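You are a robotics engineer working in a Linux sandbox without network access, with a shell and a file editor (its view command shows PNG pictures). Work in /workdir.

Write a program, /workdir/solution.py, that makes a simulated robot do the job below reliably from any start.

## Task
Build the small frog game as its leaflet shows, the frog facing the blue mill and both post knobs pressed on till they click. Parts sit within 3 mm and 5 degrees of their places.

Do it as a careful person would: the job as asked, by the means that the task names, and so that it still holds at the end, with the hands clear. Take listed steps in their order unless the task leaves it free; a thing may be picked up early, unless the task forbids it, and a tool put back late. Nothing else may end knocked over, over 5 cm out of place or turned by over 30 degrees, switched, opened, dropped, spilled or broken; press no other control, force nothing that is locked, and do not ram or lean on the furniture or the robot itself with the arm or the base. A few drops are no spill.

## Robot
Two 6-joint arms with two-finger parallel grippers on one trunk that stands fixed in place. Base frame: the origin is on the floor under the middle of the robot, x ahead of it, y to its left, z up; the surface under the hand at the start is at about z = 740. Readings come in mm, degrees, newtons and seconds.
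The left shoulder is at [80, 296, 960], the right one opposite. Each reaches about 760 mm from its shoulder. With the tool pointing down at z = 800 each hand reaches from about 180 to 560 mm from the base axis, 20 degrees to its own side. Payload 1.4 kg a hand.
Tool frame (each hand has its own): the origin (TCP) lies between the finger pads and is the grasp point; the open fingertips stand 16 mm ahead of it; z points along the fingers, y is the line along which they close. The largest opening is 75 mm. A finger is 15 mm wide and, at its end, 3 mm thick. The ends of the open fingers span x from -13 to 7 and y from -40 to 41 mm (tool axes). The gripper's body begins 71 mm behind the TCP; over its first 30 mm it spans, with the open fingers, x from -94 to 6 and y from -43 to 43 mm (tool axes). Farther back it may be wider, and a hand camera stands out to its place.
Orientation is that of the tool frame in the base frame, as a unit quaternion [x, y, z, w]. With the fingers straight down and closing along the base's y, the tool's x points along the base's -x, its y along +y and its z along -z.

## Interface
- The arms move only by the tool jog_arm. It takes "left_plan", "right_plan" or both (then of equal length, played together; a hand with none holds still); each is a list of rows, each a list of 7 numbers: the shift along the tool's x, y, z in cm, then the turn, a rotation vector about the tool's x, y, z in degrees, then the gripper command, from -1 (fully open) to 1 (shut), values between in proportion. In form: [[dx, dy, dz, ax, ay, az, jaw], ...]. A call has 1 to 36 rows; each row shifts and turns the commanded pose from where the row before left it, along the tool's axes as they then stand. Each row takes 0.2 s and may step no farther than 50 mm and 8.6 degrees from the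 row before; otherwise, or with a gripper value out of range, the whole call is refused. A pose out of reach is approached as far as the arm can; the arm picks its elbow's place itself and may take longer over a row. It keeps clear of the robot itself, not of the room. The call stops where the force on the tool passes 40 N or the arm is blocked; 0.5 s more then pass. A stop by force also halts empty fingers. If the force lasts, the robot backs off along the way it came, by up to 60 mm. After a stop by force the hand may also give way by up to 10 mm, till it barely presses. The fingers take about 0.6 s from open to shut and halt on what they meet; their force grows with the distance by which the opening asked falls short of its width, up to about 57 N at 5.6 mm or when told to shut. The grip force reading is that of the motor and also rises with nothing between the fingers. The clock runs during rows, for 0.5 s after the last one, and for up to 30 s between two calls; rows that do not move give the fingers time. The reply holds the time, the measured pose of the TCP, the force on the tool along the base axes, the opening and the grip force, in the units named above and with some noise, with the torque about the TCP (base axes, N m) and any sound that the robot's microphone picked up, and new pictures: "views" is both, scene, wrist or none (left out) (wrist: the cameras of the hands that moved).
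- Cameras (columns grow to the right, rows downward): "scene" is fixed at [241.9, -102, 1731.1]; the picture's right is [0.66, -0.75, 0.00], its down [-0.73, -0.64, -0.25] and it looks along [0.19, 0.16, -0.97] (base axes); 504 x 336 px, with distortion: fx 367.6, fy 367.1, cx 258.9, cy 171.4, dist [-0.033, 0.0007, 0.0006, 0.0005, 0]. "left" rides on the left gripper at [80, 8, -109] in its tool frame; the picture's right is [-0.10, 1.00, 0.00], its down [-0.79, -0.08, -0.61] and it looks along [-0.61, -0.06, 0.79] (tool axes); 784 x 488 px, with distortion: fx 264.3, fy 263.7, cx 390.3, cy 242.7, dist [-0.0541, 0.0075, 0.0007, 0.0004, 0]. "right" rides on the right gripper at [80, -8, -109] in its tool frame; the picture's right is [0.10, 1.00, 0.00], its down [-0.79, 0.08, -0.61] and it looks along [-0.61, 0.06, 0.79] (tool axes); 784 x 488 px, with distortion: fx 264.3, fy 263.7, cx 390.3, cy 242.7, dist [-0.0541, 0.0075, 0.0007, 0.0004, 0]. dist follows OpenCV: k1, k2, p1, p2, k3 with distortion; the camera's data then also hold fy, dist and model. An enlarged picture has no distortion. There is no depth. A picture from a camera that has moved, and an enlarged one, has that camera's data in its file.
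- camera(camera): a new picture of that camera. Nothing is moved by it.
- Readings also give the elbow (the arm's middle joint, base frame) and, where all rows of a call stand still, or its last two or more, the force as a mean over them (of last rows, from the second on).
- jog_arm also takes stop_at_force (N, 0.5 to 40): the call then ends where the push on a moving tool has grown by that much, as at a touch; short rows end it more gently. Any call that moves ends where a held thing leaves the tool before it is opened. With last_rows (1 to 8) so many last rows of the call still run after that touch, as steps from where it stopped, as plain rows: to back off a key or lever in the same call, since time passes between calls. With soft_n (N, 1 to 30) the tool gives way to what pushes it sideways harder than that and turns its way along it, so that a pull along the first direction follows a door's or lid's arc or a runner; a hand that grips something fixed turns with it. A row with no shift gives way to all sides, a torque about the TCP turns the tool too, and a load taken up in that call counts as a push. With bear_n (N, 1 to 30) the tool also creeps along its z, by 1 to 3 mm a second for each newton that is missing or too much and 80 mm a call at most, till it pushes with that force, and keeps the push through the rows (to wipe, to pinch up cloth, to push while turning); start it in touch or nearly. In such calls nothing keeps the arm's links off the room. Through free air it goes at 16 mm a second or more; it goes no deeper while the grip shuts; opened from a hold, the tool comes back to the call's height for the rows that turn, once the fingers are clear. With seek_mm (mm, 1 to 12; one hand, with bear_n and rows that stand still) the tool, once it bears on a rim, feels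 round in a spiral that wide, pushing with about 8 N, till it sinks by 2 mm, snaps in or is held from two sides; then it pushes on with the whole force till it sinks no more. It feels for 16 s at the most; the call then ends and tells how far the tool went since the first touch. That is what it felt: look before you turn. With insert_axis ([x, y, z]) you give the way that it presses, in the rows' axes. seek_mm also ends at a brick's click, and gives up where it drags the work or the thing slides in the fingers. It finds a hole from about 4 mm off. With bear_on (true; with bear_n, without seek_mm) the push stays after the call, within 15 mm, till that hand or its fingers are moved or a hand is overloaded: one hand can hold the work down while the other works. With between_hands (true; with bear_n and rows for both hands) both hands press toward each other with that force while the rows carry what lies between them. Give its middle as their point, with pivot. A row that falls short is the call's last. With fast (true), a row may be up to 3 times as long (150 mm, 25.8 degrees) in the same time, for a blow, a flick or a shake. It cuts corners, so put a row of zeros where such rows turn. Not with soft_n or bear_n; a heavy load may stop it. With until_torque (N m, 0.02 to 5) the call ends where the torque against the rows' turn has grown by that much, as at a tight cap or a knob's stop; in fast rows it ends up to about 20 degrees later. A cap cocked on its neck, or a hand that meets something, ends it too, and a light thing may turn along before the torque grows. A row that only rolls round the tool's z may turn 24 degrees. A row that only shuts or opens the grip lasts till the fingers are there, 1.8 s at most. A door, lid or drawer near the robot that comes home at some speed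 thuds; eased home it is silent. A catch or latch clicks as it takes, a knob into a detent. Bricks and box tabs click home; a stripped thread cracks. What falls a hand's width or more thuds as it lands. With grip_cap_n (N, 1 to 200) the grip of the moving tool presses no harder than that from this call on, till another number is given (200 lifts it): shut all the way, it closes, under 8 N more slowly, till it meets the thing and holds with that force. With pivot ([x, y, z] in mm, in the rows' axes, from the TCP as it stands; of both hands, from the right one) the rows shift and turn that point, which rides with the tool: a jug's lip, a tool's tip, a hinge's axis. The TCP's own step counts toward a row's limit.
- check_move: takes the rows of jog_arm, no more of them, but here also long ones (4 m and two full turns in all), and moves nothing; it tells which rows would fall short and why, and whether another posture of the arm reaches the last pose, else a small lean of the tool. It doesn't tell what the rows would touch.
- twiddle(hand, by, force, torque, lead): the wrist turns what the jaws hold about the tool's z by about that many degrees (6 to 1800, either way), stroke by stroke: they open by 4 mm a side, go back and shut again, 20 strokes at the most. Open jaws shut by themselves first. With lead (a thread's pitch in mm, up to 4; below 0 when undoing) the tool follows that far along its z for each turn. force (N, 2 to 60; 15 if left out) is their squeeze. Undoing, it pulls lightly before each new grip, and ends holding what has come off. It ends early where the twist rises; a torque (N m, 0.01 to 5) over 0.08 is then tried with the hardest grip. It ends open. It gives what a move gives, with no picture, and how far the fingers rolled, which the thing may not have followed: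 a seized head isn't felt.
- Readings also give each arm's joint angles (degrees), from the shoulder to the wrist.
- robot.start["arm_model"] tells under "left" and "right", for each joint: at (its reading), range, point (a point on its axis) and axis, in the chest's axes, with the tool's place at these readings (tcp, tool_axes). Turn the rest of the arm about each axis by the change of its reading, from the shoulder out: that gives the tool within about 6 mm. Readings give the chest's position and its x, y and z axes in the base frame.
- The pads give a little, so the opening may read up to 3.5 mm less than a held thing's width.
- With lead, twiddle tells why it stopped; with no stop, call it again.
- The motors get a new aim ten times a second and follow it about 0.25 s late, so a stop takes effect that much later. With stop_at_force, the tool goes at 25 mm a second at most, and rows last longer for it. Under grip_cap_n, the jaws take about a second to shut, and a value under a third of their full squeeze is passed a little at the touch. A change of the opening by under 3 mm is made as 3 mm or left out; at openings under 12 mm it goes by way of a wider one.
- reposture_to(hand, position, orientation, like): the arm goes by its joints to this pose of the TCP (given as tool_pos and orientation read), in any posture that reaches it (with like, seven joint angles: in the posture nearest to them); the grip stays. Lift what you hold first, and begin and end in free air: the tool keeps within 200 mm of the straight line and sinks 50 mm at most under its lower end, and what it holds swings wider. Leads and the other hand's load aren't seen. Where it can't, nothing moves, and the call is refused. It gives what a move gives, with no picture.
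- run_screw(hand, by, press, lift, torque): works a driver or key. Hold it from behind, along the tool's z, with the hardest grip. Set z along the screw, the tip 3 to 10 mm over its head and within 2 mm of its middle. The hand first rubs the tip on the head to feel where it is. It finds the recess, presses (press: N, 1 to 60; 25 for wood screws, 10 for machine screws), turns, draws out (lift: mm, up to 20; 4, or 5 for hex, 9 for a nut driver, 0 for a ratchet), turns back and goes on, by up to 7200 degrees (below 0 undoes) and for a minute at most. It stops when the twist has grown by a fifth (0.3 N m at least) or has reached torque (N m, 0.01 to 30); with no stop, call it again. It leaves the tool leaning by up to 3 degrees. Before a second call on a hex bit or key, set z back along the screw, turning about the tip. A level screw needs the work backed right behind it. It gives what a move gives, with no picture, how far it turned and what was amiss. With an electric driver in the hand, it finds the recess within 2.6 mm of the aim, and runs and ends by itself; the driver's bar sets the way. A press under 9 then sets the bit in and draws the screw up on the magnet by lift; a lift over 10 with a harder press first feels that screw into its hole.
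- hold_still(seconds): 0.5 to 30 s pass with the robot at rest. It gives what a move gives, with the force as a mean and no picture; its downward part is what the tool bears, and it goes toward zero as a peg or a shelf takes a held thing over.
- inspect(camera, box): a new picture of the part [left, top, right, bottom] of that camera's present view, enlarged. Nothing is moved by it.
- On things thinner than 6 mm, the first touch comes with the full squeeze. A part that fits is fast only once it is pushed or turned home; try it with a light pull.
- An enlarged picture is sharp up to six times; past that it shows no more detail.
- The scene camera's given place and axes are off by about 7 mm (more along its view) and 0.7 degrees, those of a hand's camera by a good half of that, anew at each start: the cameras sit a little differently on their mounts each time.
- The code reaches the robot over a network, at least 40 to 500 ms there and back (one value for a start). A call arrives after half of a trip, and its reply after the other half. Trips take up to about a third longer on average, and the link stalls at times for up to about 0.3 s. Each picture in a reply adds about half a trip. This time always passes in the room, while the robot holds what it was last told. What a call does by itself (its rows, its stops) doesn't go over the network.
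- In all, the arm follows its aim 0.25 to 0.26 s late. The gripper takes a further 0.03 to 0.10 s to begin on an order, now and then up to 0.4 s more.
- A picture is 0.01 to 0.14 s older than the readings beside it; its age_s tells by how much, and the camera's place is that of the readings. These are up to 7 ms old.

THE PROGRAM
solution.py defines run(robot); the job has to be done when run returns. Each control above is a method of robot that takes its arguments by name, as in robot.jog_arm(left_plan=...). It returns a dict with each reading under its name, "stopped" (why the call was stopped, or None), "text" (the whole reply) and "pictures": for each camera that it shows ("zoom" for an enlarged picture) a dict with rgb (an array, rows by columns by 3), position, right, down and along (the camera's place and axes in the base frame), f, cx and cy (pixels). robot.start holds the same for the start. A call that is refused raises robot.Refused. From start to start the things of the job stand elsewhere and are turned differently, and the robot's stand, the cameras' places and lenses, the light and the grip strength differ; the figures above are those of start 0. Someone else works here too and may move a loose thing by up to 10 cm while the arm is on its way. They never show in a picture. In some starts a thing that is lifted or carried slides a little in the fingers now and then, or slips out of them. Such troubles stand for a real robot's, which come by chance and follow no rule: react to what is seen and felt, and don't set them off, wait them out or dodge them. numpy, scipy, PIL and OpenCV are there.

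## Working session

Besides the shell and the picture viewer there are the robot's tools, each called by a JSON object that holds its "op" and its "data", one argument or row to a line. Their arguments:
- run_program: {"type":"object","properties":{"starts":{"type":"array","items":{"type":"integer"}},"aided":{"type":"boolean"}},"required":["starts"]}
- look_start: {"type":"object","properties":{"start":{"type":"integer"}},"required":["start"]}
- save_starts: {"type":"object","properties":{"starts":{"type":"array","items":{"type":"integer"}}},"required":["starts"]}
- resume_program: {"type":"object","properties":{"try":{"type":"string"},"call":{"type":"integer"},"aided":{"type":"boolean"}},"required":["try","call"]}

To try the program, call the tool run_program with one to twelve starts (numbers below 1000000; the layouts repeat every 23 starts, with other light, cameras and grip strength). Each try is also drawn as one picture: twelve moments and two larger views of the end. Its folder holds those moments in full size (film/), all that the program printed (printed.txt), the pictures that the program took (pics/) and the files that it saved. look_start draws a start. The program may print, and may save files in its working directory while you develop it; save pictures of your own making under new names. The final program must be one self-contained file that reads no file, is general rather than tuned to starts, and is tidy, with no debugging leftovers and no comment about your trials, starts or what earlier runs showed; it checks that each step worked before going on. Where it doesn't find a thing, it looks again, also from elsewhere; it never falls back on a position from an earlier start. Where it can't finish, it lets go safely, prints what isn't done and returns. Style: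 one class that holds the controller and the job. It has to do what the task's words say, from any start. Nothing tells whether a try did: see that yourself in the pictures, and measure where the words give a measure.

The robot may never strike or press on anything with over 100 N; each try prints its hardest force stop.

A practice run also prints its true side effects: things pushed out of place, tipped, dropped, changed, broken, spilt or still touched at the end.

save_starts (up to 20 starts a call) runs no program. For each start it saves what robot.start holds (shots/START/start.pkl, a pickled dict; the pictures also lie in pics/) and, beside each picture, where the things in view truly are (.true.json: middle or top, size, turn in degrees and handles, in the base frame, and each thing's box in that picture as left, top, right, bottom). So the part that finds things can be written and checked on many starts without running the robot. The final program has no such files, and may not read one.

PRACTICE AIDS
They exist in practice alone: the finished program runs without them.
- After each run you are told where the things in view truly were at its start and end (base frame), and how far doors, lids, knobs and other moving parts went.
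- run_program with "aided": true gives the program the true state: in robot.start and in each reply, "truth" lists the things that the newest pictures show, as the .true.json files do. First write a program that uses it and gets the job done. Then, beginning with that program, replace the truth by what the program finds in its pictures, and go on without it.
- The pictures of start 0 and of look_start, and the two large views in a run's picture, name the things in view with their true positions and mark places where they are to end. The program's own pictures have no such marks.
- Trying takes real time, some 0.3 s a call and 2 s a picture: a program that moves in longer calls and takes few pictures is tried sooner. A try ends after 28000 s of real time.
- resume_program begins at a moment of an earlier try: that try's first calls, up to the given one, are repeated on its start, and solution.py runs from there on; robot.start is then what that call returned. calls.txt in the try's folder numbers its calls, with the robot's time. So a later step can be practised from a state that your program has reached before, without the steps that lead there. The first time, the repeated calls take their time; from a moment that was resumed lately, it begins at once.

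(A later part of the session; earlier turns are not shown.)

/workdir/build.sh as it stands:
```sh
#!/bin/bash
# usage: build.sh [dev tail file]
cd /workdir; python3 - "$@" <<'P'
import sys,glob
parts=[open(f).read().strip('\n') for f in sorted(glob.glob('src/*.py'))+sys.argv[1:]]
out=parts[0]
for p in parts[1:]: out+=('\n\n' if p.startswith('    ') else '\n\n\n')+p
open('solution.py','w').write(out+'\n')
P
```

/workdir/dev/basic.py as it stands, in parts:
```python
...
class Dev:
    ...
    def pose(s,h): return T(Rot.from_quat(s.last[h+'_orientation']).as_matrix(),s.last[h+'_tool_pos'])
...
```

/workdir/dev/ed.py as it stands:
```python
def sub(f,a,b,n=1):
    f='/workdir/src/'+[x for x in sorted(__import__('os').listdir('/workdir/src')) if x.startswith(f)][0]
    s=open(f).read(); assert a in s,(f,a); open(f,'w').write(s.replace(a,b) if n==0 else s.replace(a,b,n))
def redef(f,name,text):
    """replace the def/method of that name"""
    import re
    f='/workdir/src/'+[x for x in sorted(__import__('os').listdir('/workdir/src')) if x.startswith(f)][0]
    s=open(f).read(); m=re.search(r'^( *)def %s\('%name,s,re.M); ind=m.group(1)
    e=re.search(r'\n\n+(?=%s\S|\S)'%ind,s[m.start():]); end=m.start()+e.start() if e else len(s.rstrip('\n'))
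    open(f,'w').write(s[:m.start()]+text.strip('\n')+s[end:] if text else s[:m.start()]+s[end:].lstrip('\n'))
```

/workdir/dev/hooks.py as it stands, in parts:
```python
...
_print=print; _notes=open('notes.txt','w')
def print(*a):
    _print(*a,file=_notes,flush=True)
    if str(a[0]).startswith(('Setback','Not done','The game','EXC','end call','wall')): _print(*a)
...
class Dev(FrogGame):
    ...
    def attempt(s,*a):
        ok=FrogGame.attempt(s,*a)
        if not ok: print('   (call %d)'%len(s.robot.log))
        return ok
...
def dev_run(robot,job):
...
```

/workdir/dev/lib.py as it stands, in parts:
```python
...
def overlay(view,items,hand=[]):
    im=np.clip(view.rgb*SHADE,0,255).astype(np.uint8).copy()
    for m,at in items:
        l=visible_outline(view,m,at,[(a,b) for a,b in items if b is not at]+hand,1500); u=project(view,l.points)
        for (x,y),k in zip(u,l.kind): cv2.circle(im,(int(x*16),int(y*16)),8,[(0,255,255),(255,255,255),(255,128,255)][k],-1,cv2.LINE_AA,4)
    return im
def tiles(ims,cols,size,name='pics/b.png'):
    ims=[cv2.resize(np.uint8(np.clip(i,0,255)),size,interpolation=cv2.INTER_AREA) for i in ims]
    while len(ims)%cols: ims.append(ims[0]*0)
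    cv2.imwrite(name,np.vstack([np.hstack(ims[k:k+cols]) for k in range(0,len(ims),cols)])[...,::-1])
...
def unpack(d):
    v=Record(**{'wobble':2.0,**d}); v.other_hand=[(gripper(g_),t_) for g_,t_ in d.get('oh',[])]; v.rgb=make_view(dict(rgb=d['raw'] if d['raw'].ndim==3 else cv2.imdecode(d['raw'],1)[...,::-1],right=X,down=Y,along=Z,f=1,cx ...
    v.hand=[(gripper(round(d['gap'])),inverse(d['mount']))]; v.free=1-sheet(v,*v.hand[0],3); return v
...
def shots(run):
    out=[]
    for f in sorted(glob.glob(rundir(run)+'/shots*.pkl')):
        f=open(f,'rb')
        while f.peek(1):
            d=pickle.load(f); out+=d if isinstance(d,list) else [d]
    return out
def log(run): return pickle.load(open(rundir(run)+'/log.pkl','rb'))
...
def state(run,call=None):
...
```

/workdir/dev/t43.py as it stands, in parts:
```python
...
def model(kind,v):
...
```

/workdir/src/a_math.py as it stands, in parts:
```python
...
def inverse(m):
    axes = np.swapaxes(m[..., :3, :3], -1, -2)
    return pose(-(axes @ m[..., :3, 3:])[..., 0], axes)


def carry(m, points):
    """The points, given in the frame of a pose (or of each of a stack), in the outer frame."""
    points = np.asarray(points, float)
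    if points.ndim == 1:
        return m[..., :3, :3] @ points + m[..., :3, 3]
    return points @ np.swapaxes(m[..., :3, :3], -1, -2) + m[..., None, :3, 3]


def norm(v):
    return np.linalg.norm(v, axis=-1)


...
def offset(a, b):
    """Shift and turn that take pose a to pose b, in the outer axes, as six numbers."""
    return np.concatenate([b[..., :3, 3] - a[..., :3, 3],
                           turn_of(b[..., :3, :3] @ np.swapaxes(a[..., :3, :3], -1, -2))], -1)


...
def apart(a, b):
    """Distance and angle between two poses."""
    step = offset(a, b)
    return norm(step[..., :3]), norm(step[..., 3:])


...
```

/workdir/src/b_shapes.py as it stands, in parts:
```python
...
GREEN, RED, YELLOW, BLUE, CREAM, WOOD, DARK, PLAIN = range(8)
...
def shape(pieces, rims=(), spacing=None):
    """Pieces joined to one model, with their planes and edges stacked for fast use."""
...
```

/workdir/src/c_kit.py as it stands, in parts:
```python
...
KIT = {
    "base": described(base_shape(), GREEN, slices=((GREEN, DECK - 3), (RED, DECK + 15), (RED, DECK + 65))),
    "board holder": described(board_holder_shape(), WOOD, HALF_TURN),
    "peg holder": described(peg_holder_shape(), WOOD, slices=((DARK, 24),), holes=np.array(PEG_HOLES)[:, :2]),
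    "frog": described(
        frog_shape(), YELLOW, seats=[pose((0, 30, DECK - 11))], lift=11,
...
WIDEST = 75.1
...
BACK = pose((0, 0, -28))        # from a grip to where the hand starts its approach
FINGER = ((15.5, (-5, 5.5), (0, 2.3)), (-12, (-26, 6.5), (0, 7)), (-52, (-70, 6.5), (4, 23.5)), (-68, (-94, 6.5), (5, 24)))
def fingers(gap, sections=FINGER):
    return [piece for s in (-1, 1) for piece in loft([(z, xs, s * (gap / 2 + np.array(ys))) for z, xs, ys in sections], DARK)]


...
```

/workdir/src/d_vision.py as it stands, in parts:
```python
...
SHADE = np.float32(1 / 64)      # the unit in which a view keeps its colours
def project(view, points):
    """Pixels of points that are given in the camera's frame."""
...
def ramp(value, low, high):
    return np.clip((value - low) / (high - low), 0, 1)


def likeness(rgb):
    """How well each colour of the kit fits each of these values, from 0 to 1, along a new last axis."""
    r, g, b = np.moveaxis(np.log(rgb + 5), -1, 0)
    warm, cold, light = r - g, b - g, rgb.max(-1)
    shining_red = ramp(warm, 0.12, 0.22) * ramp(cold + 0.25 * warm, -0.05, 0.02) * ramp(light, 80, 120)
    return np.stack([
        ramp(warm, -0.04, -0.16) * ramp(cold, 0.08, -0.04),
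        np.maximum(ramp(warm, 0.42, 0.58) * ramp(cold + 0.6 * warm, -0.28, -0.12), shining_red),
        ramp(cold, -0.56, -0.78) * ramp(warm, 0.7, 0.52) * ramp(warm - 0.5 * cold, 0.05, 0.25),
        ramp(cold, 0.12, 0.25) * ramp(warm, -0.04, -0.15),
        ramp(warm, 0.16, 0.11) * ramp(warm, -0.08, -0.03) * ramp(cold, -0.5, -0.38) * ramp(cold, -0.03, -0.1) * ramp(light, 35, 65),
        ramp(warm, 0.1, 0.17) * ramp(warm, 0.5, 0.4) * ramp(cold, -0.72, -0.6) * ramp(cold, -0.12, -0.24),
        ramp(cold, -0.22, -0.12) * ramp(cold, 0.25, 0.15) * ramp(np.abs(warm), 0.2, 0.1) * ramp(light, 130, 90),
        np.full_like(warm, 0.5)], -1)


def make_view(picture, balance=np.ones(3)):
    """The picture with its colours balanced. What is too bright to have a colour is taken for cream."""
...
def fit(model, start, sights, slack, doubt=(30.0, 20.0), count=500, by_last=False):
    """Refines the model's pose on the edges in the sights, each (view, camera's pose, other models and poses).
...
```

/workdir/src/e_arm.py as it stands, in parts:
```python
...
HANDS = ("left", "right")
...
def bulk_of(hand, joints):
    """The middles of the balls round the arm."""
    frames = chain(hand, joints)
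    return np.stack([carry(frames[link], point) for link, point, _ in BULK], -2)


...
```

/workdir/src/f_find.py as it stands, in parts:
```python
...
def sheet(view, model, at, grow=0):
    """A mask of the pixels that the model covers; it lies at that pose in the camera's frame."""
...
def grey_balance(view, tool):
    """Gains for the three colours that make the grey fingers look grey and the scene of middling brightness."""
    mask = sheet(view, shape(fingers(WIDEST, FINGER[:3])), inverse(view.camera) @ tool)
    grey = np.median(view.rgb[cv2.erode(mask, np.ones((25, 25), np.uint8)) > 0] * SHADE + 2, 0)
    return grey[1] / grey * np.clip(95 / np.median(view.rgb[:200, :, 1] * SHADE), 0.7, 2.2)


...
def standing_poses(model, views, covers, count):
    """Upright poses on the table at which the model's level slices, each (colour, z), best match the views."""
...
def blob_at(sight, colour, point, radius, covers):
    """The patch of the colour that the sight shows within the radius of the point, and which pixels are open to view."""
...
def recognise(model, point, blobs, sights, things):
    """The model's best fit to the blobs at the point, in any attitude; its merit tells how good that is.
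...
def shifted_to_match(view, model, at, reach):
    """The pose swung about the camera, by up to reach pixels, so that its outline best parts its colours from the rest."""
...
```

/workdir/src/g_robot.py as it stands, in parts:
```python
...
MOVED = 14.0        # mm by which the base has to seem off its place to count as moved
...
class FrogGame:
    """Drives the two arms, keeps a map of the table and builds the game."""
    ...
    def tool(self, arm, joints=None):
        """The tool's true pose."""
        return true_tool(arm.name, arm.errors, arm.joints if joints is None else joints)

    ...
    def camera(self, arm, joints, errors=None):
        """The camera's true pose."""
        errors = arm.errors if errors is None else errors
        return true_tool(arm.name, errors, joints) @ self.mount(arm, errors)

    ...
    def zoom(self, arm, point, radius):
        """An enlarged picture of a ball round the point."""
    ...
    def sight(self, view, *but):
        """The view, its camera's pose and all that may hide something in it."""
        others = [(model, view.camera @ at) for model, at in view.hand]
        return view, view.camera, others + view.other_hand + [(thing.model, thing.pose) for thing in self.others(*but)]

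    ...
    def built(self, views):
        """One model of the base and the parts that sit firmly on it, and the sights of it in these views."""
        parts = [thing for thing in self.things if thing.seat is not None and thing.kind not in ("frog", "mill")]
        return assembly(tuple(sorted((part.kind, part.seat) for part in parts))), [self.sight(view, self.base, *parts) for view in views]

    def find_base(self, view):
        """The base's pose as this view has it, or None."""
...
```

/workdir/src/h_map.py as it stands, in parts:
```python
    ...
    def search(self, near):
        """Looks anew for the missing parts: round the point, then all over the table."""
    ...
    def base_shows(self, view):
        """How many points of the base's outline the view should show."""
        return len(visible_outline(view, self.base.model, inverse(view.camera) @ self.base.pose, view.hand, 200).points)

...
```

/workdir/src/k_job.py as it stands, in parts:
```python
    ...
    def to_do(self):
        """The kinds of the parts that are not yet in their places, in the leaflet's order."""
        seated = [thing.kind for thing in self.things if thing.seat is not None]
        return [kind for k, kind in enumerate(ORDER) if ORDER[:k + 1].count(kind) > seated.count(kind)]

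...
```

```bash
cd /workdir && export OMP_NUM_THREADS=1; cat > dev/t91.py <<'E'
exec(open('dev/lib.py').read())
r='043_start151'; g=state(r,87); K=[np.array([429,320,750.]),np.array([516,334,750.])]; VV=[[],[]]
for d in shots(r):
    if d['dist'] is None and d['call']<540:
        v=unpack(d); v.arm=g.arms[d['arm']]
        for k,V in zip(K,VV):
            if norm(project(v,carry(inverse(v.camera),k))-v.size/2)<v.size[0]/12: V.append(v)
for k,V in zip(K,VV):
    out=[]
    for i in range(0,len(V)-1):
        if V[i+1].call-V[i].call>20: continue
        sights=[g.sight(v) for v in V[i:i+2]]; covers=[(t.model,t.pose) for t in g.things if t.model.colour_of==CREAM]
        blobs=[b for b in (blob_at(s,CREAM,k,44,covers) for s in sights) if b.mask.any()]
        res=recognise(KIT['knob'],k,blobs,sights,g.things); out.append('%d:%.2f/%.2f'%(V[i].call,res.merit,res.share))
    print(out)
E
python3 dev/t91.py; cat > /tmp/e.py <<'E'
exec(open('/workdir/dev/ed.py').read())
sub('d','''        ramp(warm, 0.16, 0.11) * ramp(warm, -0.08, -0.03) * ramp(cold, -0.5, -0.38) * ramp(cold, -0.03, -0.1) * ramp(light, 35, 65),''',
'''        ramp(warm, 0.16, 0.11) * ramp(warm + pale, -0.08, -0.03) * ramp(cold, -0.5, -0.38) * ramp(cold - pale, -0.03, -0.1) * ramp(light, 35, 65),''')
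sub('d','''    return np.stack([
        ramp(warm, -0.04''','''    pale = 0.07 * ramp(light, 120, 170)
    return np.stack([
        ramp(warm, -0.04''')
E
python3 /tmp/e.py; python3 dev/t91.py
```

```text
['306:0.36/0.70', '309:0.38/0.70', '450:0.46/0.76']
['66:0.36/0.58', '149:0.48/0.56', '236:0.45/0.62', '262:0.17/0.31', '532:0.68/0.66', '533:0.54/0.60']
['306:0.38/0.76', '309:0.44/0.74', '450:0.53/0.82']
['66:0.47/0.68', '149:0.62/0.65', '236:0.69/0.71', '262:0.18/0.33', '532:0.82/0.73', '533:0.72/0.69']
```

```bash
cd /workdir && export OMP_NUM_THREADS=1; cat > dev/t92.py <<'E'
exec(open('dev/lib.py').read())
for r in ['040_start68','040_start77','040_start84','041_start102','041_start110','041_start114','042_start126','042_start136','043_start151','043_start152']:
    st=log(r)[0]; s=r
    for h in HANDS:
        b=grey_balance(make_view(st['pictures'][h]),pose(st[h+'_tool_pos'],Rotation.from_quat(st[h+'_orientation']).as_matrix()))
        l=np.log(make_view(st['pictures'][h],b).rgb.reshape(-1,3)*SHADE+5); t=l-l[:,1:2]; m=(np.abs(t-(0.17,0,-0.23))<0.12).all(1)
        s+=' %s %.2f'%(np.median(t[m],0)[::2],m.mean())
    print(s)
E
python3 dev/t92.py; cat /tmp/t21.txt | tail -n +4
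```

```text
040_start68 [ 0.14 -0.17] 0.31 [ 0.15 -0.18] 0.25
040_start77 [ 0.17 -0.2 ] 0.29 [ 0.17 -0.25] 0.29
040_start84 [ 0.12 -0.17] 0.35 [ 0.16 -0.21] 0.28
041_start102 [ 0.14 -0.19] 0.30 [ 0.21 -0.26] 0.27
041_start110 [ 0.17 -0.24] 0.23 [ 0.17 -0.22] 0.21
041_start114 [ 0.12 -0.17] 0.30 [ 0.18 -0.24] 0.25
042_start126 [ 0.14 -0.23] 0.29 [ 0.17 -0.24] 0.24
042_start136 [ 0.17 -0.19] 0.35 [ 0.18 -0.22] 0.29
043_start151 [ 0.12 -0.18] 0.33 [ 0.16 -0.21] 0.26
043_start152 [ 0.17 -0.23] 0.32 [ 0.17 -0.23] 0.22
```

```bash
cd /workdir && export OMP_NUM_THREADS=1; cat > /tmp/e.py <<'E'
exec(open('/workdir/dev/ed.py').read())
redef('f','grey_balance','''def grey_balance(view, tool):
    """Gains for the three colours that make the grey fingers look grey, wood look like wood and the scene of middling brightness."""
    mask = sheet(view, shape(fingers(WIDEST, FINGER[:3])), inverse(view.camera) @ tool)
    grey = np.median(view.rgb[cv2.erode(mask, np.ones((25, 25), np.uint8)) > 0] * SHADE + 2, 0)
    gains = grey[1] / grey * np.clip(95 / np.median(view.rgb[:200, :, 1] * SHADE), 0.7, 2.2)
    levels = np.log(view.rgb * SHADE * gains + 5)
    casts = levels - levels[..., 1:2] - (0.17, 0, -0.22)
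    wood = (np.abs(casts) < 0.1).all(-1)
    return gains * np.exp(-0.8 * np.median(casts[wood], 0)) if wood.mean() > 0.08 else gains
''')
E
python3 /tmp/e.py; python3 dev/t92.py | tail -4; sed -i "s/v=unpack(d); v.arm=g.arms\[d\['arm'\]\]/v=unpack(dict(d,balance=FrogGame(Record(start=log(r)[0])).arms[d['arm']].balance if 0 else BAL[d['arm']])); v.arm=g.arms[d['arm']]/; s/^for d in shots(r):/BAL={h:a.balance for h,a in FrogGame(Record(start=log(r)[0])).arms.items()}\nfor d in shots(r):/" dev/t91.py; python3 dev/t91.py
cat > dev/t93.py <<'E'
exec(open('dev/lib.py').read())
r='043_start151'; g=state(r,824); ims=[]; BAL={h:a.balance for h,a in FrogGame(Record(start=log(r)[0])).arms.items()}
for d in shots(r):
    if 824<d['call']<838 and d['dist'] is not None:
        v=unpack(dict(d,balance=BAL[d['arm']])); v.arm=g.arms[d['arm']]
        for t,(k,p) in zip(g.things,d['things']):
            if k=='knob': t.pose=p
        model,sights=g.built([v]); at=g.base.pose
        for n,gs,sl in (('at',at,20),('sh',shifted_to_match(v,model,at,30),20),('at8',at,8),('at4',at,4)):
            f=fit(model,gs,sights,sl,(20,2)); print(d['call'],n,round(f.share,2),f.points,offset(at,f.pose),g.base_shows(v))
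        ims.append(overlay(v,[(model,inverse(v.camera)@at)],v.hand))
tiles(ims[:4],2,(784,488))
E
python3 dev/t93.py
```

```text
042_start126 [ 0.16 -0.22] 0.30 [ 0.17 -0.23] 0.23
042_start136 [ 0.17 -0.21] 0.35 [ 0.17 -0.22] 0.29
043_start151 [ 0.16 -0.21] 0.34 [ 0.17 -0.22] 0.26
043_start152 [ 0.17 -0.22] 0.32 [ 0.17 -0.22] 0.22
['306:0.89/0.80', '309:0.88/0.81', '450:1.02/0.85']
['66:0.84/0.74', '149:0.67/0.71', '236:0.74/0.75', '262:0.67/0.70', '532:0.90/0.80', '533:0.87/0.78']
827 at 0.6 209 [0.05 1.06 0.99 0.43 0.11 0.08] 183
827 sh 0.6 209 [0.05 1.06 0.99 0.43 0.11 0.08] 183
827 at8 0.59 211 [0.06 1.04 1.04 0.4  0.1  0.08] 183
827 at4 0.6 211 [0.07 1.02 0.98 0.42 0.1  0.08] 183
830 at 0.34 216 [-1.3   2.01  0.2   0.57  0.47 -0.24] 115
830 sh 0.38 204 [-2.1   2.17  0.79  0.38  0.78 -0.61] 115
830 at8 0.35 216 [-1.26  2.01  0.18  0.58  0.46 -0.22] 115
830 at4 0.36 215 [-1.26  2.    0.15  0.63  0.48 -0.16] 115
836 at 0.37 329 [-1.28  1.1  -1.37  0.37  0.48  0.13] 146
836 sh 0.37 329 [-1.28  1.1  -1.37  0.37  0.48  0.13] 146
836 at8 0.37 329 [-1.31  1.03 -1.69  0.32  0.48  0.12] 146
836 at4 0.37 329 [-1.25  1.   -1.61  0.3   0.4   0.07] 146
```

```bash
cd /workdir && export OMP_NUM_THREADS=1; cat > /tmp/e.py <<'E'
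exec(open('/workdir/dev/ed.py').read())
redef('g','find_base','''    def find_base(self, view):
        """The base's pose as this view has it, or None. Away from its place on the map it has to fit far better."""
        def expected(result):
            return self.base and apart(result.pose, self.base.pose)[0] < MOVED

        model, sights = self.built([view])
        results = [fit(model, self.base.pose, sights, 6, (20, 2))] if self.base else []
        for known in (True, False) if self.base else (False,):
            starts = [self.base.pose] if known else standing_poses(KIT["base"], [view], [], 4)
            results += [fit(model, guess, sights, 20, (20, 2 if known else 20)) for at in starts for guess in (at, shifted_to_match(view, model, at, 30))]
            best = max(results, key=lambda result: result.score * result.share * (1.8 if expected(result) and self.bare is not None else 1))
            if best.points > (70 if expected(best) else 150) and best.share > (0.25 if expected(best) else 0.36):
                return fit(model, best.pose, sights, 4, (20, 3), 1500).pose
        return None
''')
E
python3 /tmp/e.py; grep -n "bare" src/g_robot.py; cat > dev/t94.py <<'E'
exec(open('dev/lib.py').read())
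r='043_start151'; g=state(r,824)
for d in shots(r):
    if d['call']==830 and d['dist'] is not None:
        v=unpack(d); v.arm=g.arms[d['arm']]
        for t,(k,p) in zip(g.things,d['things']):
            if k=='knob': t.pose=p
        f=g.find_base(v); print(f is None or offset(g.base.pose,f)); model,sights=g.built([v]); at=g.base.pose
        for n,gs,sl in (('at',at,20),('sh',shifted_to_match(v,model,at,30),20),('at6',at,6)):
            f=fit(model,gs,sights,sl,(20,2)); print(d['call'],n,round(f.share,2),f.points,offset(at,f.pose),g.base_shows(v))
E
python3 dev/t94.py; grep -v "^  wiggle\|^pull\|^  press\|^down" runs/043_start146/notes.txt | cut -c1-200 | awk '/PICK bridge/{p=1} /PICK side/{p=0} p' | head -90
```

```text
24:        self.bare = None
373:            best = max(results, key=lambda result: result.score * result.share * (1.8 if expected(result) and self.bare is not None else 1))
[-1.27  2.28  0.25  0.73  0.49 -0.18]
830 at 0.35 215 [-1.27  2.    0.22  0.58  0.47 -0.21] 115
830 sh 0.37 206 [-1.91  2.11  0.65  0.4   0.68 -0.55] 115
830 at6 0.36 215 [-1.26  1.98  0.2   0.62  0.48 -0.14] 115
== call 247 t=607 cpu=234 PICK bridge right w12 d4 sq1 c0.0 tilt 0 from (452 -333 740 y1 t0) to 0
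confirm bridge 0.7 0.71 432 [ 0.1  0.5 -1.5  0.2 -0.6  0. ]
confirm bridge 0.71 0.74 839 [ 0.3  0.1 -0.8  0.1  0.2 -0. ]
confirm bridge 0.69 0.63 1246 [ 0.1  0.1 -0.8  0.   0.7 -0. ]
gripped bridge 12.0 11.2 1.0
  in hand 0.71 287 [-0.8  0.8 10.3 -0.5 -6.9  0.6] 1 taken 0.37 350 other 0.71 287 [-2.3 -1.   9.5  0.3 -7.2  4.8]
  -- put, call 259
  in hand 0.72 288 [-0.3 -0.   0.5  0.2  0.2 -0.2] 1 taken 0.36 281 other 0.72 288 [-2.4 -0.   9.6  0.4 -7.1  1.7]
watch 0.4 [ 176.2   25.1 1074.6]
  in hand 0.63 566 [ 0.6 -0.1 -1.  -0.  -0.1 -0.2] 2
hover bridge [-0.1 -0.3 18.  -0.1 -0.  -0. ] 0.3
entered [-0.1 -0.5  2.8  0.  -0.1  0. ] [0.6, 0.9, 0.6]
lowered [ 0.2 -0.5 -0.4 -0.1 -0.1  0. ] [-0.4, -0.1, 2.9]
sits bridge True 0.65 639 [-0.  -0.3 -0.2 -0.9 -0.1  0.3]
== call 278 t=662 cpu=253 PICK bridge right w58 d12 sq0 c21.2 tilt 2 from (582 -256 746 y-159 t90) to (577 -314 746 y-121 t90)
confirm bridge 0.68 0.68 544 [-0.7 -0.2 -1.9  0.1  0.5 -0.1]
confirm bridge 0.66 0.65 1066 [-0.3 -0.5  0.2  0.2  0.1 -0.1]
confirm bridge 0.65 0.66 1579 [ 0.2 -0.  -0.   0.   0.1 -0.1]
gripped bridge 58.0 52.4 2.1
  in hand 0.62 542 [ 0.2 -0.1 -0.5  0.5  0.7  0.4] 1
  -- put, call 292
  in hand 0.65 549 [-0.6  0.8  0.6 -0.2 -0.9  0.1] 1
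  lean [-0.2 -0. ]
confirm bridge 0.66 0.66 513 [-1.  -0.4 -2.5 -0.5  1.3 -0.1]
== call 305 t=726 cpu=272 PICK bridge left w46 d12 sq1 c17.0 tilt 9 from (348 121 746 y-98 t89) to (351 169 746 y-32 t90)
confirm bridge 0.72 0.72 517 [ 1.6 -0.1 -0.4  0.1  0.1  0. ]
confirm bridge 0.69 0.66 1021 [ 0.   0.1 -0.2  0.1  0.2  0. ]
confirm bridge 0.69 0.72 1506 [ 0.4 -0.1 -0.3  0.  -0.   0. ]
gripped bridge 46.0 45.0 1.6
  in hand 0.71 456 [ 0.   0.7 -0.5 -0.3 -0.5  0. ] 1
  -- put, call 321
  in hand 0.45 459 [-0.   0.   1.3 -0.   1.9 -0.2] 1
  lean [ 0. -0.]
confirm bridge 0.5 0.52 491 [-0.2 -0.3  0.1 -0.3 -0.  -0.1]
== call 335 t=781 cpu=285 PICK bridge left w46 d12 sq1 c10.0 tilt 42 from (361 146 746 y-45 t90) to (304 192 740 y0 t0)
confirm bridge 0.54 0.53 476 [-1.2 -0.6  0.3 -0.3  0.  -0.4]
confirm bridge 0.46 0.4 902 [ 1.  -0.  -0.3 -0.  -0.  -0. ]
confirm bridge 0.42 0.35 1327 [ 0.2  0.2 -0.4  0.  -0.  -0. ]
gripped bridge 46.0 45.0 0.8
  in hand 0.58 366 [ 0.4 -0.1  6.9 -1.1 14.3  0.5] 1 taken 0.33 428 other 0.58 366 [ 1.2  0.6  7.1 -0.7 14.2  0.5]
  -- put, call 347
  in hand 0.63 426 [ -1.4  -0.1  -6.7   0.5 -14.9  -0.5] 1
  lean [-0.9 -2.7]
confirm bridge 0.13 0.08 429 [ 2.2 -0.7  0.6  0.1  0.5 -0.4]
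Setback: the bridge is not where it was
   (call 365)
  -- search, call 366
spot bridge 0.76 [382. 176. 745.]
== call 379 t=880 cpu=310 PICK bridge left w46 d12 sq1 c19.7 tilt 21 from (367 164 747 y128 t91) to (313 165 746 y159 t90)
confirm bridge 0.55 0.56 615 [ 0.3 -0.4  0.2 -0.  -0.4 -0.2]
confirm bridge 0.57 0.6 1182 [ 0.2  0.4 -0.6  0.4 -0.4  0. ]
confirm bridge 0.57 0.56 1703 [-0.1  0.  -0.5  0.4 -0.5 -0. ]
gripped bridge 46.0 45.0 1.7
  in hand 0.61 512 [-0.2 -0.2 -1.3  0.3 -0.4  0.3] 1
  -- put, call 393
  in hand 0.68 512 [ 0.3 -0.4  1.4 -0.1  0.8 -0.1] 1
  lean [ 0.1 -0. ]
confirm bridge 0.66 0.67 570 [ 0.7 -0.2  1.  -0.1  0.1  0. ]
== call 408 t=942 cpu=327 PICK bridge left w46 d12 sq1 c10.8 tilt 50 from (314 135 746 y176 t90) to (304 164 740 y2 t0)
confirm bridge 0.64 0.64 430 [ 1.3 -0.2  0.9  0.3 -0.4  0.2]
confirm bridge 0.49 0.35 808 [ 0.9 -0.5 -0.2  0.  -0.2  0.1]
confirm bridge 0.46 0.34 1156 [ 0.1 -0.3 -0.1 -0.  -0.1  0.1]
gripped bridge 46.0 45.0 1.5
  in hand 0.57 368 [ 0.3  1.7  2.2 -0.4  5.4  0.4] 1
  -- put, call 420
  in hand 0.56 368 [ 0.3 -3.  -0.3  2.6  0.3  1. ] 1 taken 0.56 368 other 0.7 379 [-1.2  0.1  4.6  0.4  4.4  0.2]
  lean [-0.3 -0.2]
confirm bridge 0.19 0.19 328 [-0.   4.9  0.5  1.   0.2  0.4]
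Setback: the bridge is not where it was
   (call 434)
  -- search, call 434
spot bridge 0.74 [362. 185. 745.]
== call 447 t=1030 cpu=355 PICK bridge left w46 d12 sq1 c16.9 tilt 6 from (349 169 746 y141 t90) to (330 192 746 y-6 t90)
confirm bridge 0.65 0.64 550 [ 0.5 -0.2  0.1 -0.  -0.2  0.1]
confirm bridge 0.33 0.0 1081 [ 0.   0.  -0.   0.1 -0.  -0. ]
Setback: the bridge is not where it was
   (call 454)
  -- search, call 454
spot bridge 0.59 [287. 198. 745.]
== call 467 t=1093 cpu=376 PICK bridge left w46 d12 sq1 c17.4 tilt 11 from (276 181 747 y147 t91) to (311 192 746 y3 t90)
confirm bridge 0.55 0.55 585 [-0.6  0.2  0.4 -0.   0.3 -0.1]
confirm bridge 0.59 0.63 1158 [ 0.4 -0.1 -0.3 -0.5  0.1 -0. ]
confirm bridge 0.62 0.64 1730 [ 0.4  0.1  0.1 -0.8  0.3 -0.1]
gripped bridge 46.0 45.0 1.2
  in hand 0.63 612 [-0.7  0.3  0.2 -0.1  0.5  0.3] 1
  -- put, call 480
  in hand 0.7 611 [ 0.   0.3 -0.3  0.2  0.4 -0.3] 1
  lean [-0.4 -0. ]
confirm bridge 0.54 0.54 579 [-0.9 -0.3 -0.6  0.   0.2  0. ]
== call 493 t=1149 cpu=394 PICK bridge left w46 d12 sq1 c11.2 tilt 50 from (351 171 746 y179 t90) to (324 168 740 y161 t0)
```

```bash
cd /workdir && export OMP_NUM_THREADS=1; cat > dev/t95.py <<'E'
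import glob,re,sys
for f in sorted(glob.glob('runs/04[0-9]_*/notes.txt')+glob.glob('runs/03[89]_*/notes.txt')):
    T=open(f).read()
    for blk in T.split('== call')[1:]:
        h=blk.split('\n')[0]; m=re.search(r'^ (\d+).*PICK (bridge|sun) (\w+) (w\d+ d\d+) sq\d c\S+ tilt (\d+).* to \(.* t(\d+)\)',h)
        if m and int(m[6])<5 and 'lean' in blk:
            downs=re.findall(r'down (\S+) (\S+) \[.*, (\S+)\]',blk); lean=re.findall(r'lean (.*)\nconfirm \w+ (\S+) \S+ \d+ (.*)',blk)
            print(f[5:17],m[1],m[2],m[4],'TOPPLE' if lean and float(lean[0][1])<.45 else 'ok',' '.join('%s/%s/%s'%d for d in downs[-3:]),lean[0][0] if lean else '',lean[0][2] if lean and float(lean[0][1])>.45 else '')
E
python3 dev/t95.py; grep -n "def relax" -A12 src/g_robot.py; grep -n "def set_gap" -A14 src/g_robot.py;  grep -n "def bridge_shape" -A10 src/b_shapes.py; grep -n "def peg" -A5 src/b_shapes.py | head -8
```

```text
042_start118 194 bridge w46 d4 TOPPLE 0.5/0.6/2.2 -2.0/0.4/4.2 [-0.1 -0.2] 
042_start133 245 bridge w46 d12 TOPPLE -2.0/-0.7/-0.6 -4.5/-2.6/1.3 -7.0/-3.2/1.6 [ 0.4 -0.4] 
042_start133 291 bridge w46 d12 ok 0.5/-1.4/1.0 -2.0/-2.4/0.6 -4.5/-2.3/2.1 [-0.2 -0.3] [-0.8 -0.1  2.   0.2 -0.2  0. ]
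042_start133 611 sun w40 d9 TOPPLE 0.5/1.7/3.0 -2.0/1.7/3.1 [-0.5 -0. ] 
042_start137 129 bridge w12 d4 ok 0.5/-0.8/0.2 -2.0/-0.9/1.8 -4.5/-1.3/1.1 [-0.9  0.2] [ 0.5  0.4  0.8 -0.4  0.3 -0.2]
042_start137 211 bridge w46 d12 ok 0.5/-0.5/2.4 -2.0/-0.9/3.1 -4.5/-1.0/6.6 [ 0.  -0.3] [-0.  -0.4 -1.6 -1.1  0.6 -0.2]
043_start138 182 bridge w18 d4 ok 0.5/0.7/0.6 -2.0/-1.3/1.7 -4.5/-1.3/2.5 [-0.4  0.2] [-1.7  1.6 -2.3  0.1  0.3  0.3]
043_start138 322 sun w10 d4 ok 0.5/1.1/3.7 -2.0/1.1/4.4 [ 0.  -0.2] [-0.  -0.3  0.5  0.5 -0.6  0.4]
043_start140 222 bridge w46 d9 TOPPLE 0.5/-0.3/2.0 -2.0/-0.3/2.2 [0.  0.1] 
043_start140 290 bridge w46 d12 TOPPLE 0.5/-0.0/2.6 -2.0/-0.2/1.8 [-0.3  0. ] 
043_start140 327 bridge w46 d12 ok 0.5/0.7/0.8 -2.0/-0.6/1.1 -4.5/-0.2/3.0 [ 0.4 -0.4] [-0.1 -0.9  0.2 -0.8 -0.9  0.1]
043_start146 335 bridge w46 d12 TOPPLE -4.5/11.0/13.9 -7.0/11.6/14.8 -9.5/12.4/17.8 [-0.9 -2.7] 
043_start146 408 bridge w46 d12 TOPPLE 0.5/1.4/2.3 -2.0/-1.1/2.9 -4.5/-1.3/3.5 [-0.3 -0.2] 
043_start146 493 bridge w46 d12 TOPPLE -2.0/-1.4/-1.1 -4.5/-3.3/1.7 -7.0/-3.4/2.5 [-0.3 -0.3] 
043_start146 829 sun w10 d12 ok 0.5/3.8/2.3 -2.0/3.7/4.2 [-0.3  0. ] [-0.4  1.5 -2.8  0.9  0.1  0.1]
043_start156 332 bridge w46 d12 ok 0.5/-1.7/1.7 -2.0/-1.6/0.9 -4.5/-2.1/1.0 [ 0.2 -0.3] [ 0.1  1.6  0.8 -0.6  0.1  0.3]
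043_start158 163 bridge w12 d4 ok 0.5/-0.8/2.0 -2.0/-1.1/1.1 -4.5/-1.1/1.3 [-0.3 -0.1] [ 0.1  1.7  0.3 -0.2  0.3  0.8]
043_start158 321 bridge w24 d12 ok 0.5/0.3/0.6 -2.0/-0.8/1.9 -4.5/-1.0/3.2 [-0.5  0.3] [-1.   0.5 -0.5  0.2 -0.3  0.8]
250:    def relax(self, arm):
251-        """Takes the arm's aim back to where it stands, so that it presses on nothing."""
252-        self.anchor(arm)
253-        arm.sense = np.zeros(6)
254-        self.play(arm, np.array([arm.joints]))
255-
256-    # ------------------------------------------------------------ looking
257-
258-    def view_of(self, arm, picture):
259-        view = make_view(picture, arm.balance)
260-        self.follow(arm, view.camera @ inverse(arm.told_mount))
261-        view.arm, view.joints, view.camera = arm, arm.joints, self.camera(arm, arm.joints)
262-        view.hand = [(gripper(round(arm.gap)), inverse(self.mount(arm)))]
122:    def set_gap(self, arm, gap):
123-        arm.jaw = float(np.clip(1 - 2 * gap / WIDEST, -1, 1))
124-        self.jog(arm, [[0, 0, 0, 0, 0, 0, arm.jaw]] * 2)
125-
126-    # ------------------------------------------------------------ keeping clear
127-
128-    def others(self, *things):
129-        return [other for other in self.things if all(other is not thing for thing in things)]
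130-
131-    def room(self, balls, things, beyond=16.0):
132-        """The least room between each set of balls (..., n, 4) and the things, the table and the trunk, up to beyond."""
133-        columns = np.ascontiguousarray(balls.reshape(-1, 4).T)
134-        x, y, z, radii = columns
135-        to_trunk = np.hypot(np.maximum(x - TRUNK[0, 0], 0), np.maximum(z - TRUNK[0, 2], 0))
136-        room = np.minimum(np.minimum(z - TABLE, to_trunk), beyond + radii)
```

```bash
cd /workdir && export OMP_NUM_THREADS=1; cat dev/e5.py; ls runs/043_start140/state_2* ; sed -n 1,125p src/g_robot.py; sed -n 196,300p src/g_robot.py
```

```text
RESUME=("029_start1",192)
def job(g):
    if g.resumed: g.survey=lambda:None; g.take_stock=lambda v:None
    g.build()
def run(robot): dev_run(robot,job)
runs/043_start140/state_205.pkl
runs/043_start140/state_222.pkl
runs/043_start140/state_234.pkl
runs/043_start140/state_248.pkl
runs/043_start140/state_264.pkl
runs/043_start140/state_276.pkl
runs/043_start140/state_290.pkl
# ---------------------------------------------------------------- the controller and the job

FRICTION = np.array([0.19, 0.65, 0.48, 0.32, 0.29, 0.24])   # degrees by which a moving joint trails its aim
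PARKED = {"left": np.array([12.0, -12, 100, 80, 0, 0]), "right": np.array([-12.0, -12, 100, 80, 0, 0])}
HOVER = 5.0         # mm over its first touch at which a part is lined up
STANDING = np.diag(np.array([6, 6, 4.5, 2, 2, 4]) ** -2.0)   # how well the pose of a part on the map is known
MOVED = 14.0        # mm by which the base has to seem off its place to count as moved
MOST_PULL = 100.0   # mm by which the base may be drawn nearer
REGRIP = 4.0        # what putting a part down and taking it anew costs in a plan


class Trouble(Exception):
    """A step did not work."""


class FrogGame:
    """Drives the two arms, keeps a map of the table and builds the game."""

    def __init__(self, robot):
        self.robot = robot
        self.random = np.random.default_rng(0)
        self.things = []
        self.base = None
        self.bare = None
        self.lost_at = np.array([400.0, 0.0, TABLE])
        self.clicked = False
        self.pressed = set()
        self.setbacks = 0
        self.pulled = 0.0
        self.sightings = []
        self.arms = {hand: Record(name=hand, errors=np.zeros(18), bias=np.zeros(6), sense=np.zeros(6), adrift=True,
                                  jaw=-1.0, held=None, grip=None, guesses=[], unsure=False, width=0.0,
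                                  lookouts=np.zeros((0, 6))) for hand in HANDS}
        self.note(robot.start)
        for arm in self.arms.values():
            view = make_view(robot.start["pictures"][arm.name])
            arm.other = self.arms[HANDS[arm.name == "left"]]
            arm.aim, arm.balance = arm.read, grey_balance(view, arm.read)
            arm.told_mount = arm.mount = inverse(arm.read) @ view.camera

    # ------------------------------------------------------------ moving

    def note(self, reply):
        """Takes the readings of a reply."""
        self.reply = reply
        for hand, arm in self.arms.items():
            if hand + "_tool_pos" in reply:
                arm.gap, arm.force, arm.angles = (reply[hand + name] for name in ("_finger_gap", "_ft_force", "_joint angles"))
                self.follow(arm, pose(reply[hand + "_tool_pos"], Rotation.from_quat(reply[hand + "_orientation"]).as_matrix()))

    def follow(self, arm, read):
        """Takes a reading of the tool's pose."""
        arm.read, arm.joints = read, joints_for(arm.name, read, True) - arm.sense * PLAY
        if arm.held:
            arm.held.pose = self.tool(arm) @ arm.grip

    def tool(self, arm, joints=None):
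        """The tool's true pose."""
        return true_tool(arm.name, arm.errors, arm.joints if joints is None else joints)

    def joints(self, arm, tools):
        """The joint readings for the poses; a pose that is a little too far is drawn toward the shoulder."""
        joints = readings_for(arm.name, arm.errors, tools)
        inward = unit(SHOULDER[arm.name] - carry(tools, -LINKS[5]))
        for mm in (1, 2.5, 5, 8):
            short = ~(joints[..., 2:3] > LOWEST[2])
            if short.any():
                joints = np.where(short, readings_for(arm.name, arm.errors, pose(mm * inward) @ tools), joints)
        return joints

    def check_reach(self, arm, joints):
        if leeway(arm.name, joints).min() < -2:
            raise Trouble("the %s arm does not reach" % arm.name)

    def play(self, arm, path, **options):
        """Leads the joints through the path, a row a step, aiming ahead by their friction. Tells whether it ran to its end."""
        turned_at, aims = arm.joints, []
        for joints in path:
            moving = np.abs(joints - turned_at) > 0.1
            arm.sense = np.where(moving, np.sign(joints - turned_at), arm.sense)
            turned_at = np.where(moving, joints, turned_at)
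            aims.append(tool_at(arm.name, joints + stretching(joints) @ arm.bias + arm.sense * (FRICTION + PLAY)))
        return self.aim_at(arm, aims, **options)

    def aim_at(self, arm, aims, **options):
        """Leads the robot's aim through these poses. Tells whether it ran to its end."""
        rows = []
        for aim in aims:
            count = int(max(np.array(apart(arm.aim, aim)) / (48, 8.3))) + 1
            for goal in between(arm.aim, aim, np.arange(1, count + 1) / count):
                step, arm.aim = inverse(arm.aim) @ goal, goal
                rows.append([*(step[:3, 3] / 10).tolist(), *turn_of(step).tolist(), arm.jaw])
        for first in range(0, len(rows), 36):
            if not self.jog(arm, rows[first:first + 36], **options):
                return False
        return True

    def jog(self, arm, rows, **options):
        self.note(self.robot.jog_arm(**{arm.name + "_plan": rows}, **options))
        self.clicked |= any(sound in str(self.reply.get("heard")) for sound in ("snap", "click"))
        if self.reply["stopped"] or "out of reach" in self.reply["text"]:
            arm.aim, arm.adrift, arm.sense = arm.read, True, np.zeros(6)
            if arm.held and "left the tool" in self.reply["text"]:
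                self.lose(arm.held, "has slipped out of the fingers")
            return False
        return True

    def anchor(self, arm):
        """After a stop the robot's aim is not known exactly: sets it anew, to where the arm stands."""
        if arm.adrift:
            try:
                aim = arm.read
                self.note(self.robot.reposture_to(hand=arm.name, position=aim[:3, 3].tolist(), like=list(arm.angles),
                                                  orientation=Rotation.from_matrix(aim[:3, :3]).as_quat().tolist()))
                arm.aim, arm.adrift, arm.sense = aim, False, np.zeros(6)
            except self.robot.Refused:
                pass

    def learn_bias(self, arm, wanted, rate):
        arm.bias = np.clip(arm.bias + rate * np.linalg.solve(stretching(wanted), wanted - arm.joints), -1.5, 1.5)

    def set_gap(self, arm, gap):
        arm.jaw = float(np.clip(1 - 2 * gap / WIDEST, -1, 1))
        self.jog(arm, [[0, 0, 0, 0, 0, 0, arm.jaw]] * 2)

        """Takes the arm to these joint readings through free air."""
        self.check_reach(arm, goal)
        self.anchor(arm)
        if room_between({arm.name: goal, arm.other.name: arm.other.joints}) < 25 and goal is not PARKED[arm.name]:
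            self.park(arm.other)
        corners = self.route(arm, goal)
        if corners is None:
            if goal is PARKED[arm.name] or not self.park(arm.other):
                raise Trouble("no clear way for the %s arm" % arm.name)
            return self.travel(arm, goal)
        path, _ = self.steps(arm, corners, 30 if arm.held else 40)
        path = np.vstack([path[:1] + (path[1] - path[0]) / 3, path[1:-1], path[-1:] + (path[-2] - path[-1]) / 4, path[-1:]])
        if not self.play(arm, path):
            raise Trouble("the %s arm was stopped on its way" % arm.name)
        self.learn_bias(arm, goal, 0.25)

    def park(self, arm):
        """Takes the arm out of the way; tells whether it had to move."""
        away = np.abs(arm.joints - PARKED[arm.name]).max() > 5
        if away:
            self.travel(arm, PARKED[arm.name])
        return away

    def glide(self, arm, goals, step=7.0, **options):
        """Takes the tool through the poses in straight lines, so many mm a row. Tells whether it was not stopped."""
        self.anchor(arm)
        tools = [self.tool(arm)]
        for goal in goals:
            count = int(max(np.array(apart(tools[-1], goal)) / (step, 2.5))) + 1
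            tools += list(between(tools[-1], goal, np.arange(1, count + 1) / count))
        path = self.joints(arm, np.array(tools[1:]))
        self.check_reach(arm, path)
        return self.play(arm, path, **options)

    def home_in(self, arm, goal, way, points, tolerance):
        """Brings the tool to the pose along the way, again and again till the points, in its frame, are in line with their places."""
        for attempt in range(4):
            if not self.glide(arm, [moved(goal, np.r_[-7 * way, 0, 0, 0]), goal], 5):
                raise Trouble("the %s hand was stopped" % arm.name)
            self.learn_bias(arm, self.joints(arm, goal), 0.6)
            misses = carry(self.tool(arm), points) - carry(goal, points)
            if norm(np.cross(misses, way)).max() < tolerance * (1 + attempt / 4) and np.abs(misses @ way).max() < 3:
                return

    def nudge(self, arm, step, focus, wiggle):
        """Shifts and turns the aim by the step, about a point of the tool, and then leads it round a level circle that wide."""
        path = self.joints(arm, moved(self.tool(arm) @ pose(focus), [0 * step, step]) @ pose(-focus))
        self.check_reach(arm, path[1:])
        reads, motors = tool_at(arm.name, path), joints_for(arm.name, arm.read, True)
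        circle = [(*point, 0) for point in ring(wiggle, 8) if wiggle] + [0 * Z]
        self.aim_at(arm, pose(circle) @ reads[1] @ inverse(reads[0]) @ arm.aim)
        arm.sense = np.clip(arm.sense + (joints_for(arm.name, arm.read, True) - motors) / np.maximum(PLAY, 0.1), -1, 1)
        self.follow(arm, arm.read)

    def relax(self, arm):
        """Takes the arm's aim back to where it stands, so that it presses on nothing."""
        self.anchor(arm)
        arm.sense = np.zeros(6)
        self.play(arm, np.array([arm.joints]))

    # ------------------------------------------------------------ looking

    def view_of(self, arm, picture):
        view = make_view(picture, arm.balance)
        self.follow(arm, view.camera @ inverse(arm.told_mount))
        view.arm, view.joints, view.camera = arm, arm.joints, self.camera(arm, arm.joints)
        view.hand = [(gripper(round(arm.gap)), inverse(self.mount(arm)))]
        view.other_hand = [(gripper(round(arm.other.gap)), self.tool(arm.other))]
        view.free = 1 - sheet(view, *view.hand[0], 3)
        return view

    def mount(self, arm, errors=None):
        return arm.mount @ moved(np.eye(4), (arm.errors if errors is None else errors)[12:])

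    def camera(self, arm, joints, errors=None):
        """The camera's true pose."""
        errors = arm.errors if errors is None else errors
        return true_tool(arm.name, errors, joints) @ self.mount(arm, errors)

    def see(self, arm):
        arm.view = self.view_of(arm, self.robot.camera(camera=arm.name)["pictures"][arm.name])
        return arm.view

    def zoom(self, arm, point, radius):
        """An enlarged picture of a ball round the point."""
        inside = carry(inverse(self.camera(arm, arm.joints)), point)
        wide = arm.view
        half = np.clip(radius * wide.focal[0] * norm(inside) / max(inside[2], 30) ** 2, 41, 240) * wide.size / wide.size[1]
        middle = np.clip(project(wide, inside), half, wide.size - half)
        box = [int(value) for value in (*(middle - half), *(middle + half))]
        return self.view_of(arm, self.robot.inspect(camera=arm.name, box=box)["pictures"]["zoom"])

    def sight(self, view, *but):
        """The view, its camera's pose and all that may hide something in it."""
        others = [(model, view.camera @ at) for model, at in view.hand]
        return view, view.camera, others + view.other_hand + [(thing.model, thing.pose) for thing in self.others(*but)]

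    def calibrate_mount(self, arm):
        """Finds the camera's place on the hand from the open fingers' outline."""
        self.see(arm)
        model = shape(fingers(arm.gap, FINGER[:3]))
        sights = [(self.zoom(arm, carry(self.tool(arm), (0, 0, -10)), 48), arm.mount, [])]
        starts = [pose((x, y, x * 0.7)) for x in (-7, 0, 7) for y in (-7, 0, 7)]
        rough = max((fit(model, start, sights, 10, (10, 0.4), 500) for start in starts), key=lambda result: result.share)
        if rough.share > 0.25:
```

```bash
cd /workdir && export OMP_NUM_THREADS=1; cat > dev/e20.py <<'E'
RESUME=("043_start140",234)
def job(g):
    arm=[a for a in g.arms.values() if a.held][0]; th=arm.held
    def tell(tag):
        o=g.robot.camera(camera=arm.name); m=carry(th.pose,th.model.middle)
        T=[t for t in o['truth'] if 'bridge' in t['name']]; t=min(T,key=lambda t:norm(np.array(t['centre'])-m))
        _print(tag,{k:v for k,v in t.items() if k in('centre','size','yaw','tilt','foot_top_z')},'tool',g.tool(arm)[:3,3],arm.gap,arm.force); g.zoom(arm,m,40)
    relax,set_gap,glide=g.relax,g.set_gap,g.glide
    def let_go(a):
        tell('down'); g.relax(a); tell('relaxed'); a.held=None
        g.set_gap(a,a.width+4.5); tell('open1'); g.set_gap(a,a.width+15); tell('open2'); g.glide(a,[g.tool(a)@BACK]); tell('back'); return th
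    g.let_go=let_go
    for k in range(4):
        g.attempt(g.step)
        if g.to_do()[0]!='bridge' or th.seat is not None: break
def run(robot): dev_run(robot,job)
E
./build.sh dev/hooks.py dev/e20.py; grep -n "def bridge_shape" -B14 -A8 src/c_kit.py | head -50; cat /tmp/t21.txt | tail -n +4
```

```text
49-              block((-15.9, 15.9), (-32.9, -9), (20.3, 24.6), YELLOW, 1.4),
50-              block((-15.9, 15.9), (0, 25.9), (-2.6, 2.6), YELLOW, 1.4, pose((0, -32, 44.9), turn(-19 * X))),
51-              block((-12.9, 12.9), (-23.7, -12), (25.2, 38.2), PLAIN, 1.5)]
52-    for s in (-1, 1):
53-        pieces += [oval((s * 19, 8, 19.1), (6.5, 14.9, 9.2), YELLOW), oval((s * 16, -20, 15.1), (4.9, 7.9, 4), YELLOW),
54-                   oval((s * 10, -16, 46.7), (5.3, 5.3, 5.3), YELLOW)]
55-    return shape(pieces, spacing=3)
56-
57-
58-def mill_shape():
59-    return shape([lathe([(2.2, -27), (2.5, -26.7), (2.5, 26.7), (2.2, 27)], 0, (0, 12.7), PLAIN, 12)]
60-                 + [block((-17.5, 17.5), (-17, 17), (-1, 1), BLUE, 0.2, pose(12.7 * Z, turn(a * X))) for a in (45, -45)], spacing=3)
61-
62-
63:def bridge_shape():
64-    return shape([block((-23, 23), (-6, 6), (31.5, 40), YELLOW, 2)] + [peg(x, 4, 11.4) for x in (-17, 17)]
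65-                 + [block((x - 6, x + 6), (-6, 6), (11.4, 31.5), YELLOW, 0.6) for x in (-17, 17)], spacing=3)
66-
67-
68-def sun_shape():
69-    return shape([peg(0, 5, 11.4), block((-9, 9), (-6, 6), (11.4, 15.5), YELLOW, 0.8),
70-                  lathe([(18.7, -5.1), (20, -3.9), (20, 3.9), (18.7, 5.1)], 1, (0, 32.9), YELLOW, 24)], spacing=3)
71-
11 75s 16 aside railL w24 c8.9 t0/0 >(396,300,0) | PULL 42 | backL w8 c4.9 t56/56 | railL w24 c4.0 t40/40 | Fail no plan sun | PULL 28 | sunR w58 c27.1 t18/19 >(333,-230,92) | sunR w40 c7.6 t12/80
0 74s 15 bridL w12 c8.6 t42/48 >(364,368,0) | bridR w18 c10.2 t20/20 >(432,-220,0) | aside sunL w10 c9.8 t32/32 >(440,380,0) | backL w8 c8.2 t48/48 | railL w24 c3.9 t32/32 | knobL w22 c11.4 t32/32 >(308,104,0)
2 14s 11 bridL w46 c7.4 t0/0 | railL w24 c4.7 t16/16
3 26s 14 bridR w46 c8.4 t24/24 >(296,192,0) | sideL w8 c5.6 t0/0 >(304,288,0) | sideL w8 c6.9 t0/0 >(344,52,0)
7 14s 11 bridL w46 c6.6 t0/0 | railL w24 c8.3 t8/8
8 17s 11 frogR w55 c4.3 t32/32 | sideL w8 c7.0 t48/48 | backR w8 c6.6 t56/56
10 21s 14 aside railL w24 c7.8 t8/8 >(288,-88,0) | sideL w8 c7.3 t16/16 >(304,200,0) | backL w8 c6.1 t8/8 >(296,168,0)
12 22s 13 frogL w38 c7.7 t18/41 >(376,173,30) | sideL w8 c6.0 t24/24 >(336,112,0) | backR w8 c8.2 t64/64 | railR w24 c8.0 t24/24 | sunR w10 c4.6 t56/56
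13 16s 11 millR w54 c8.1 t34/34 | backL w8 c4.0 t56/56 | railL w24 c5.3 t24/24
15 25s 12 frogR w55 c4.5 t8/8 | millR w2 c6.8 t45/0 | bridR w12 c12.2 t2/2 >(452,-388,89) | bridR w12 c5.9 t50/40 | sideR w8 c5.7 t40/40 | backR w8 c4.2 t56/56
16 19s 13 bridR w64 c30.6 t15/15 >(374,-363,89) | bridR w46 c9.0 t42/48 | sideL w8 c6.0 t8/8 >(332,124,0)
```

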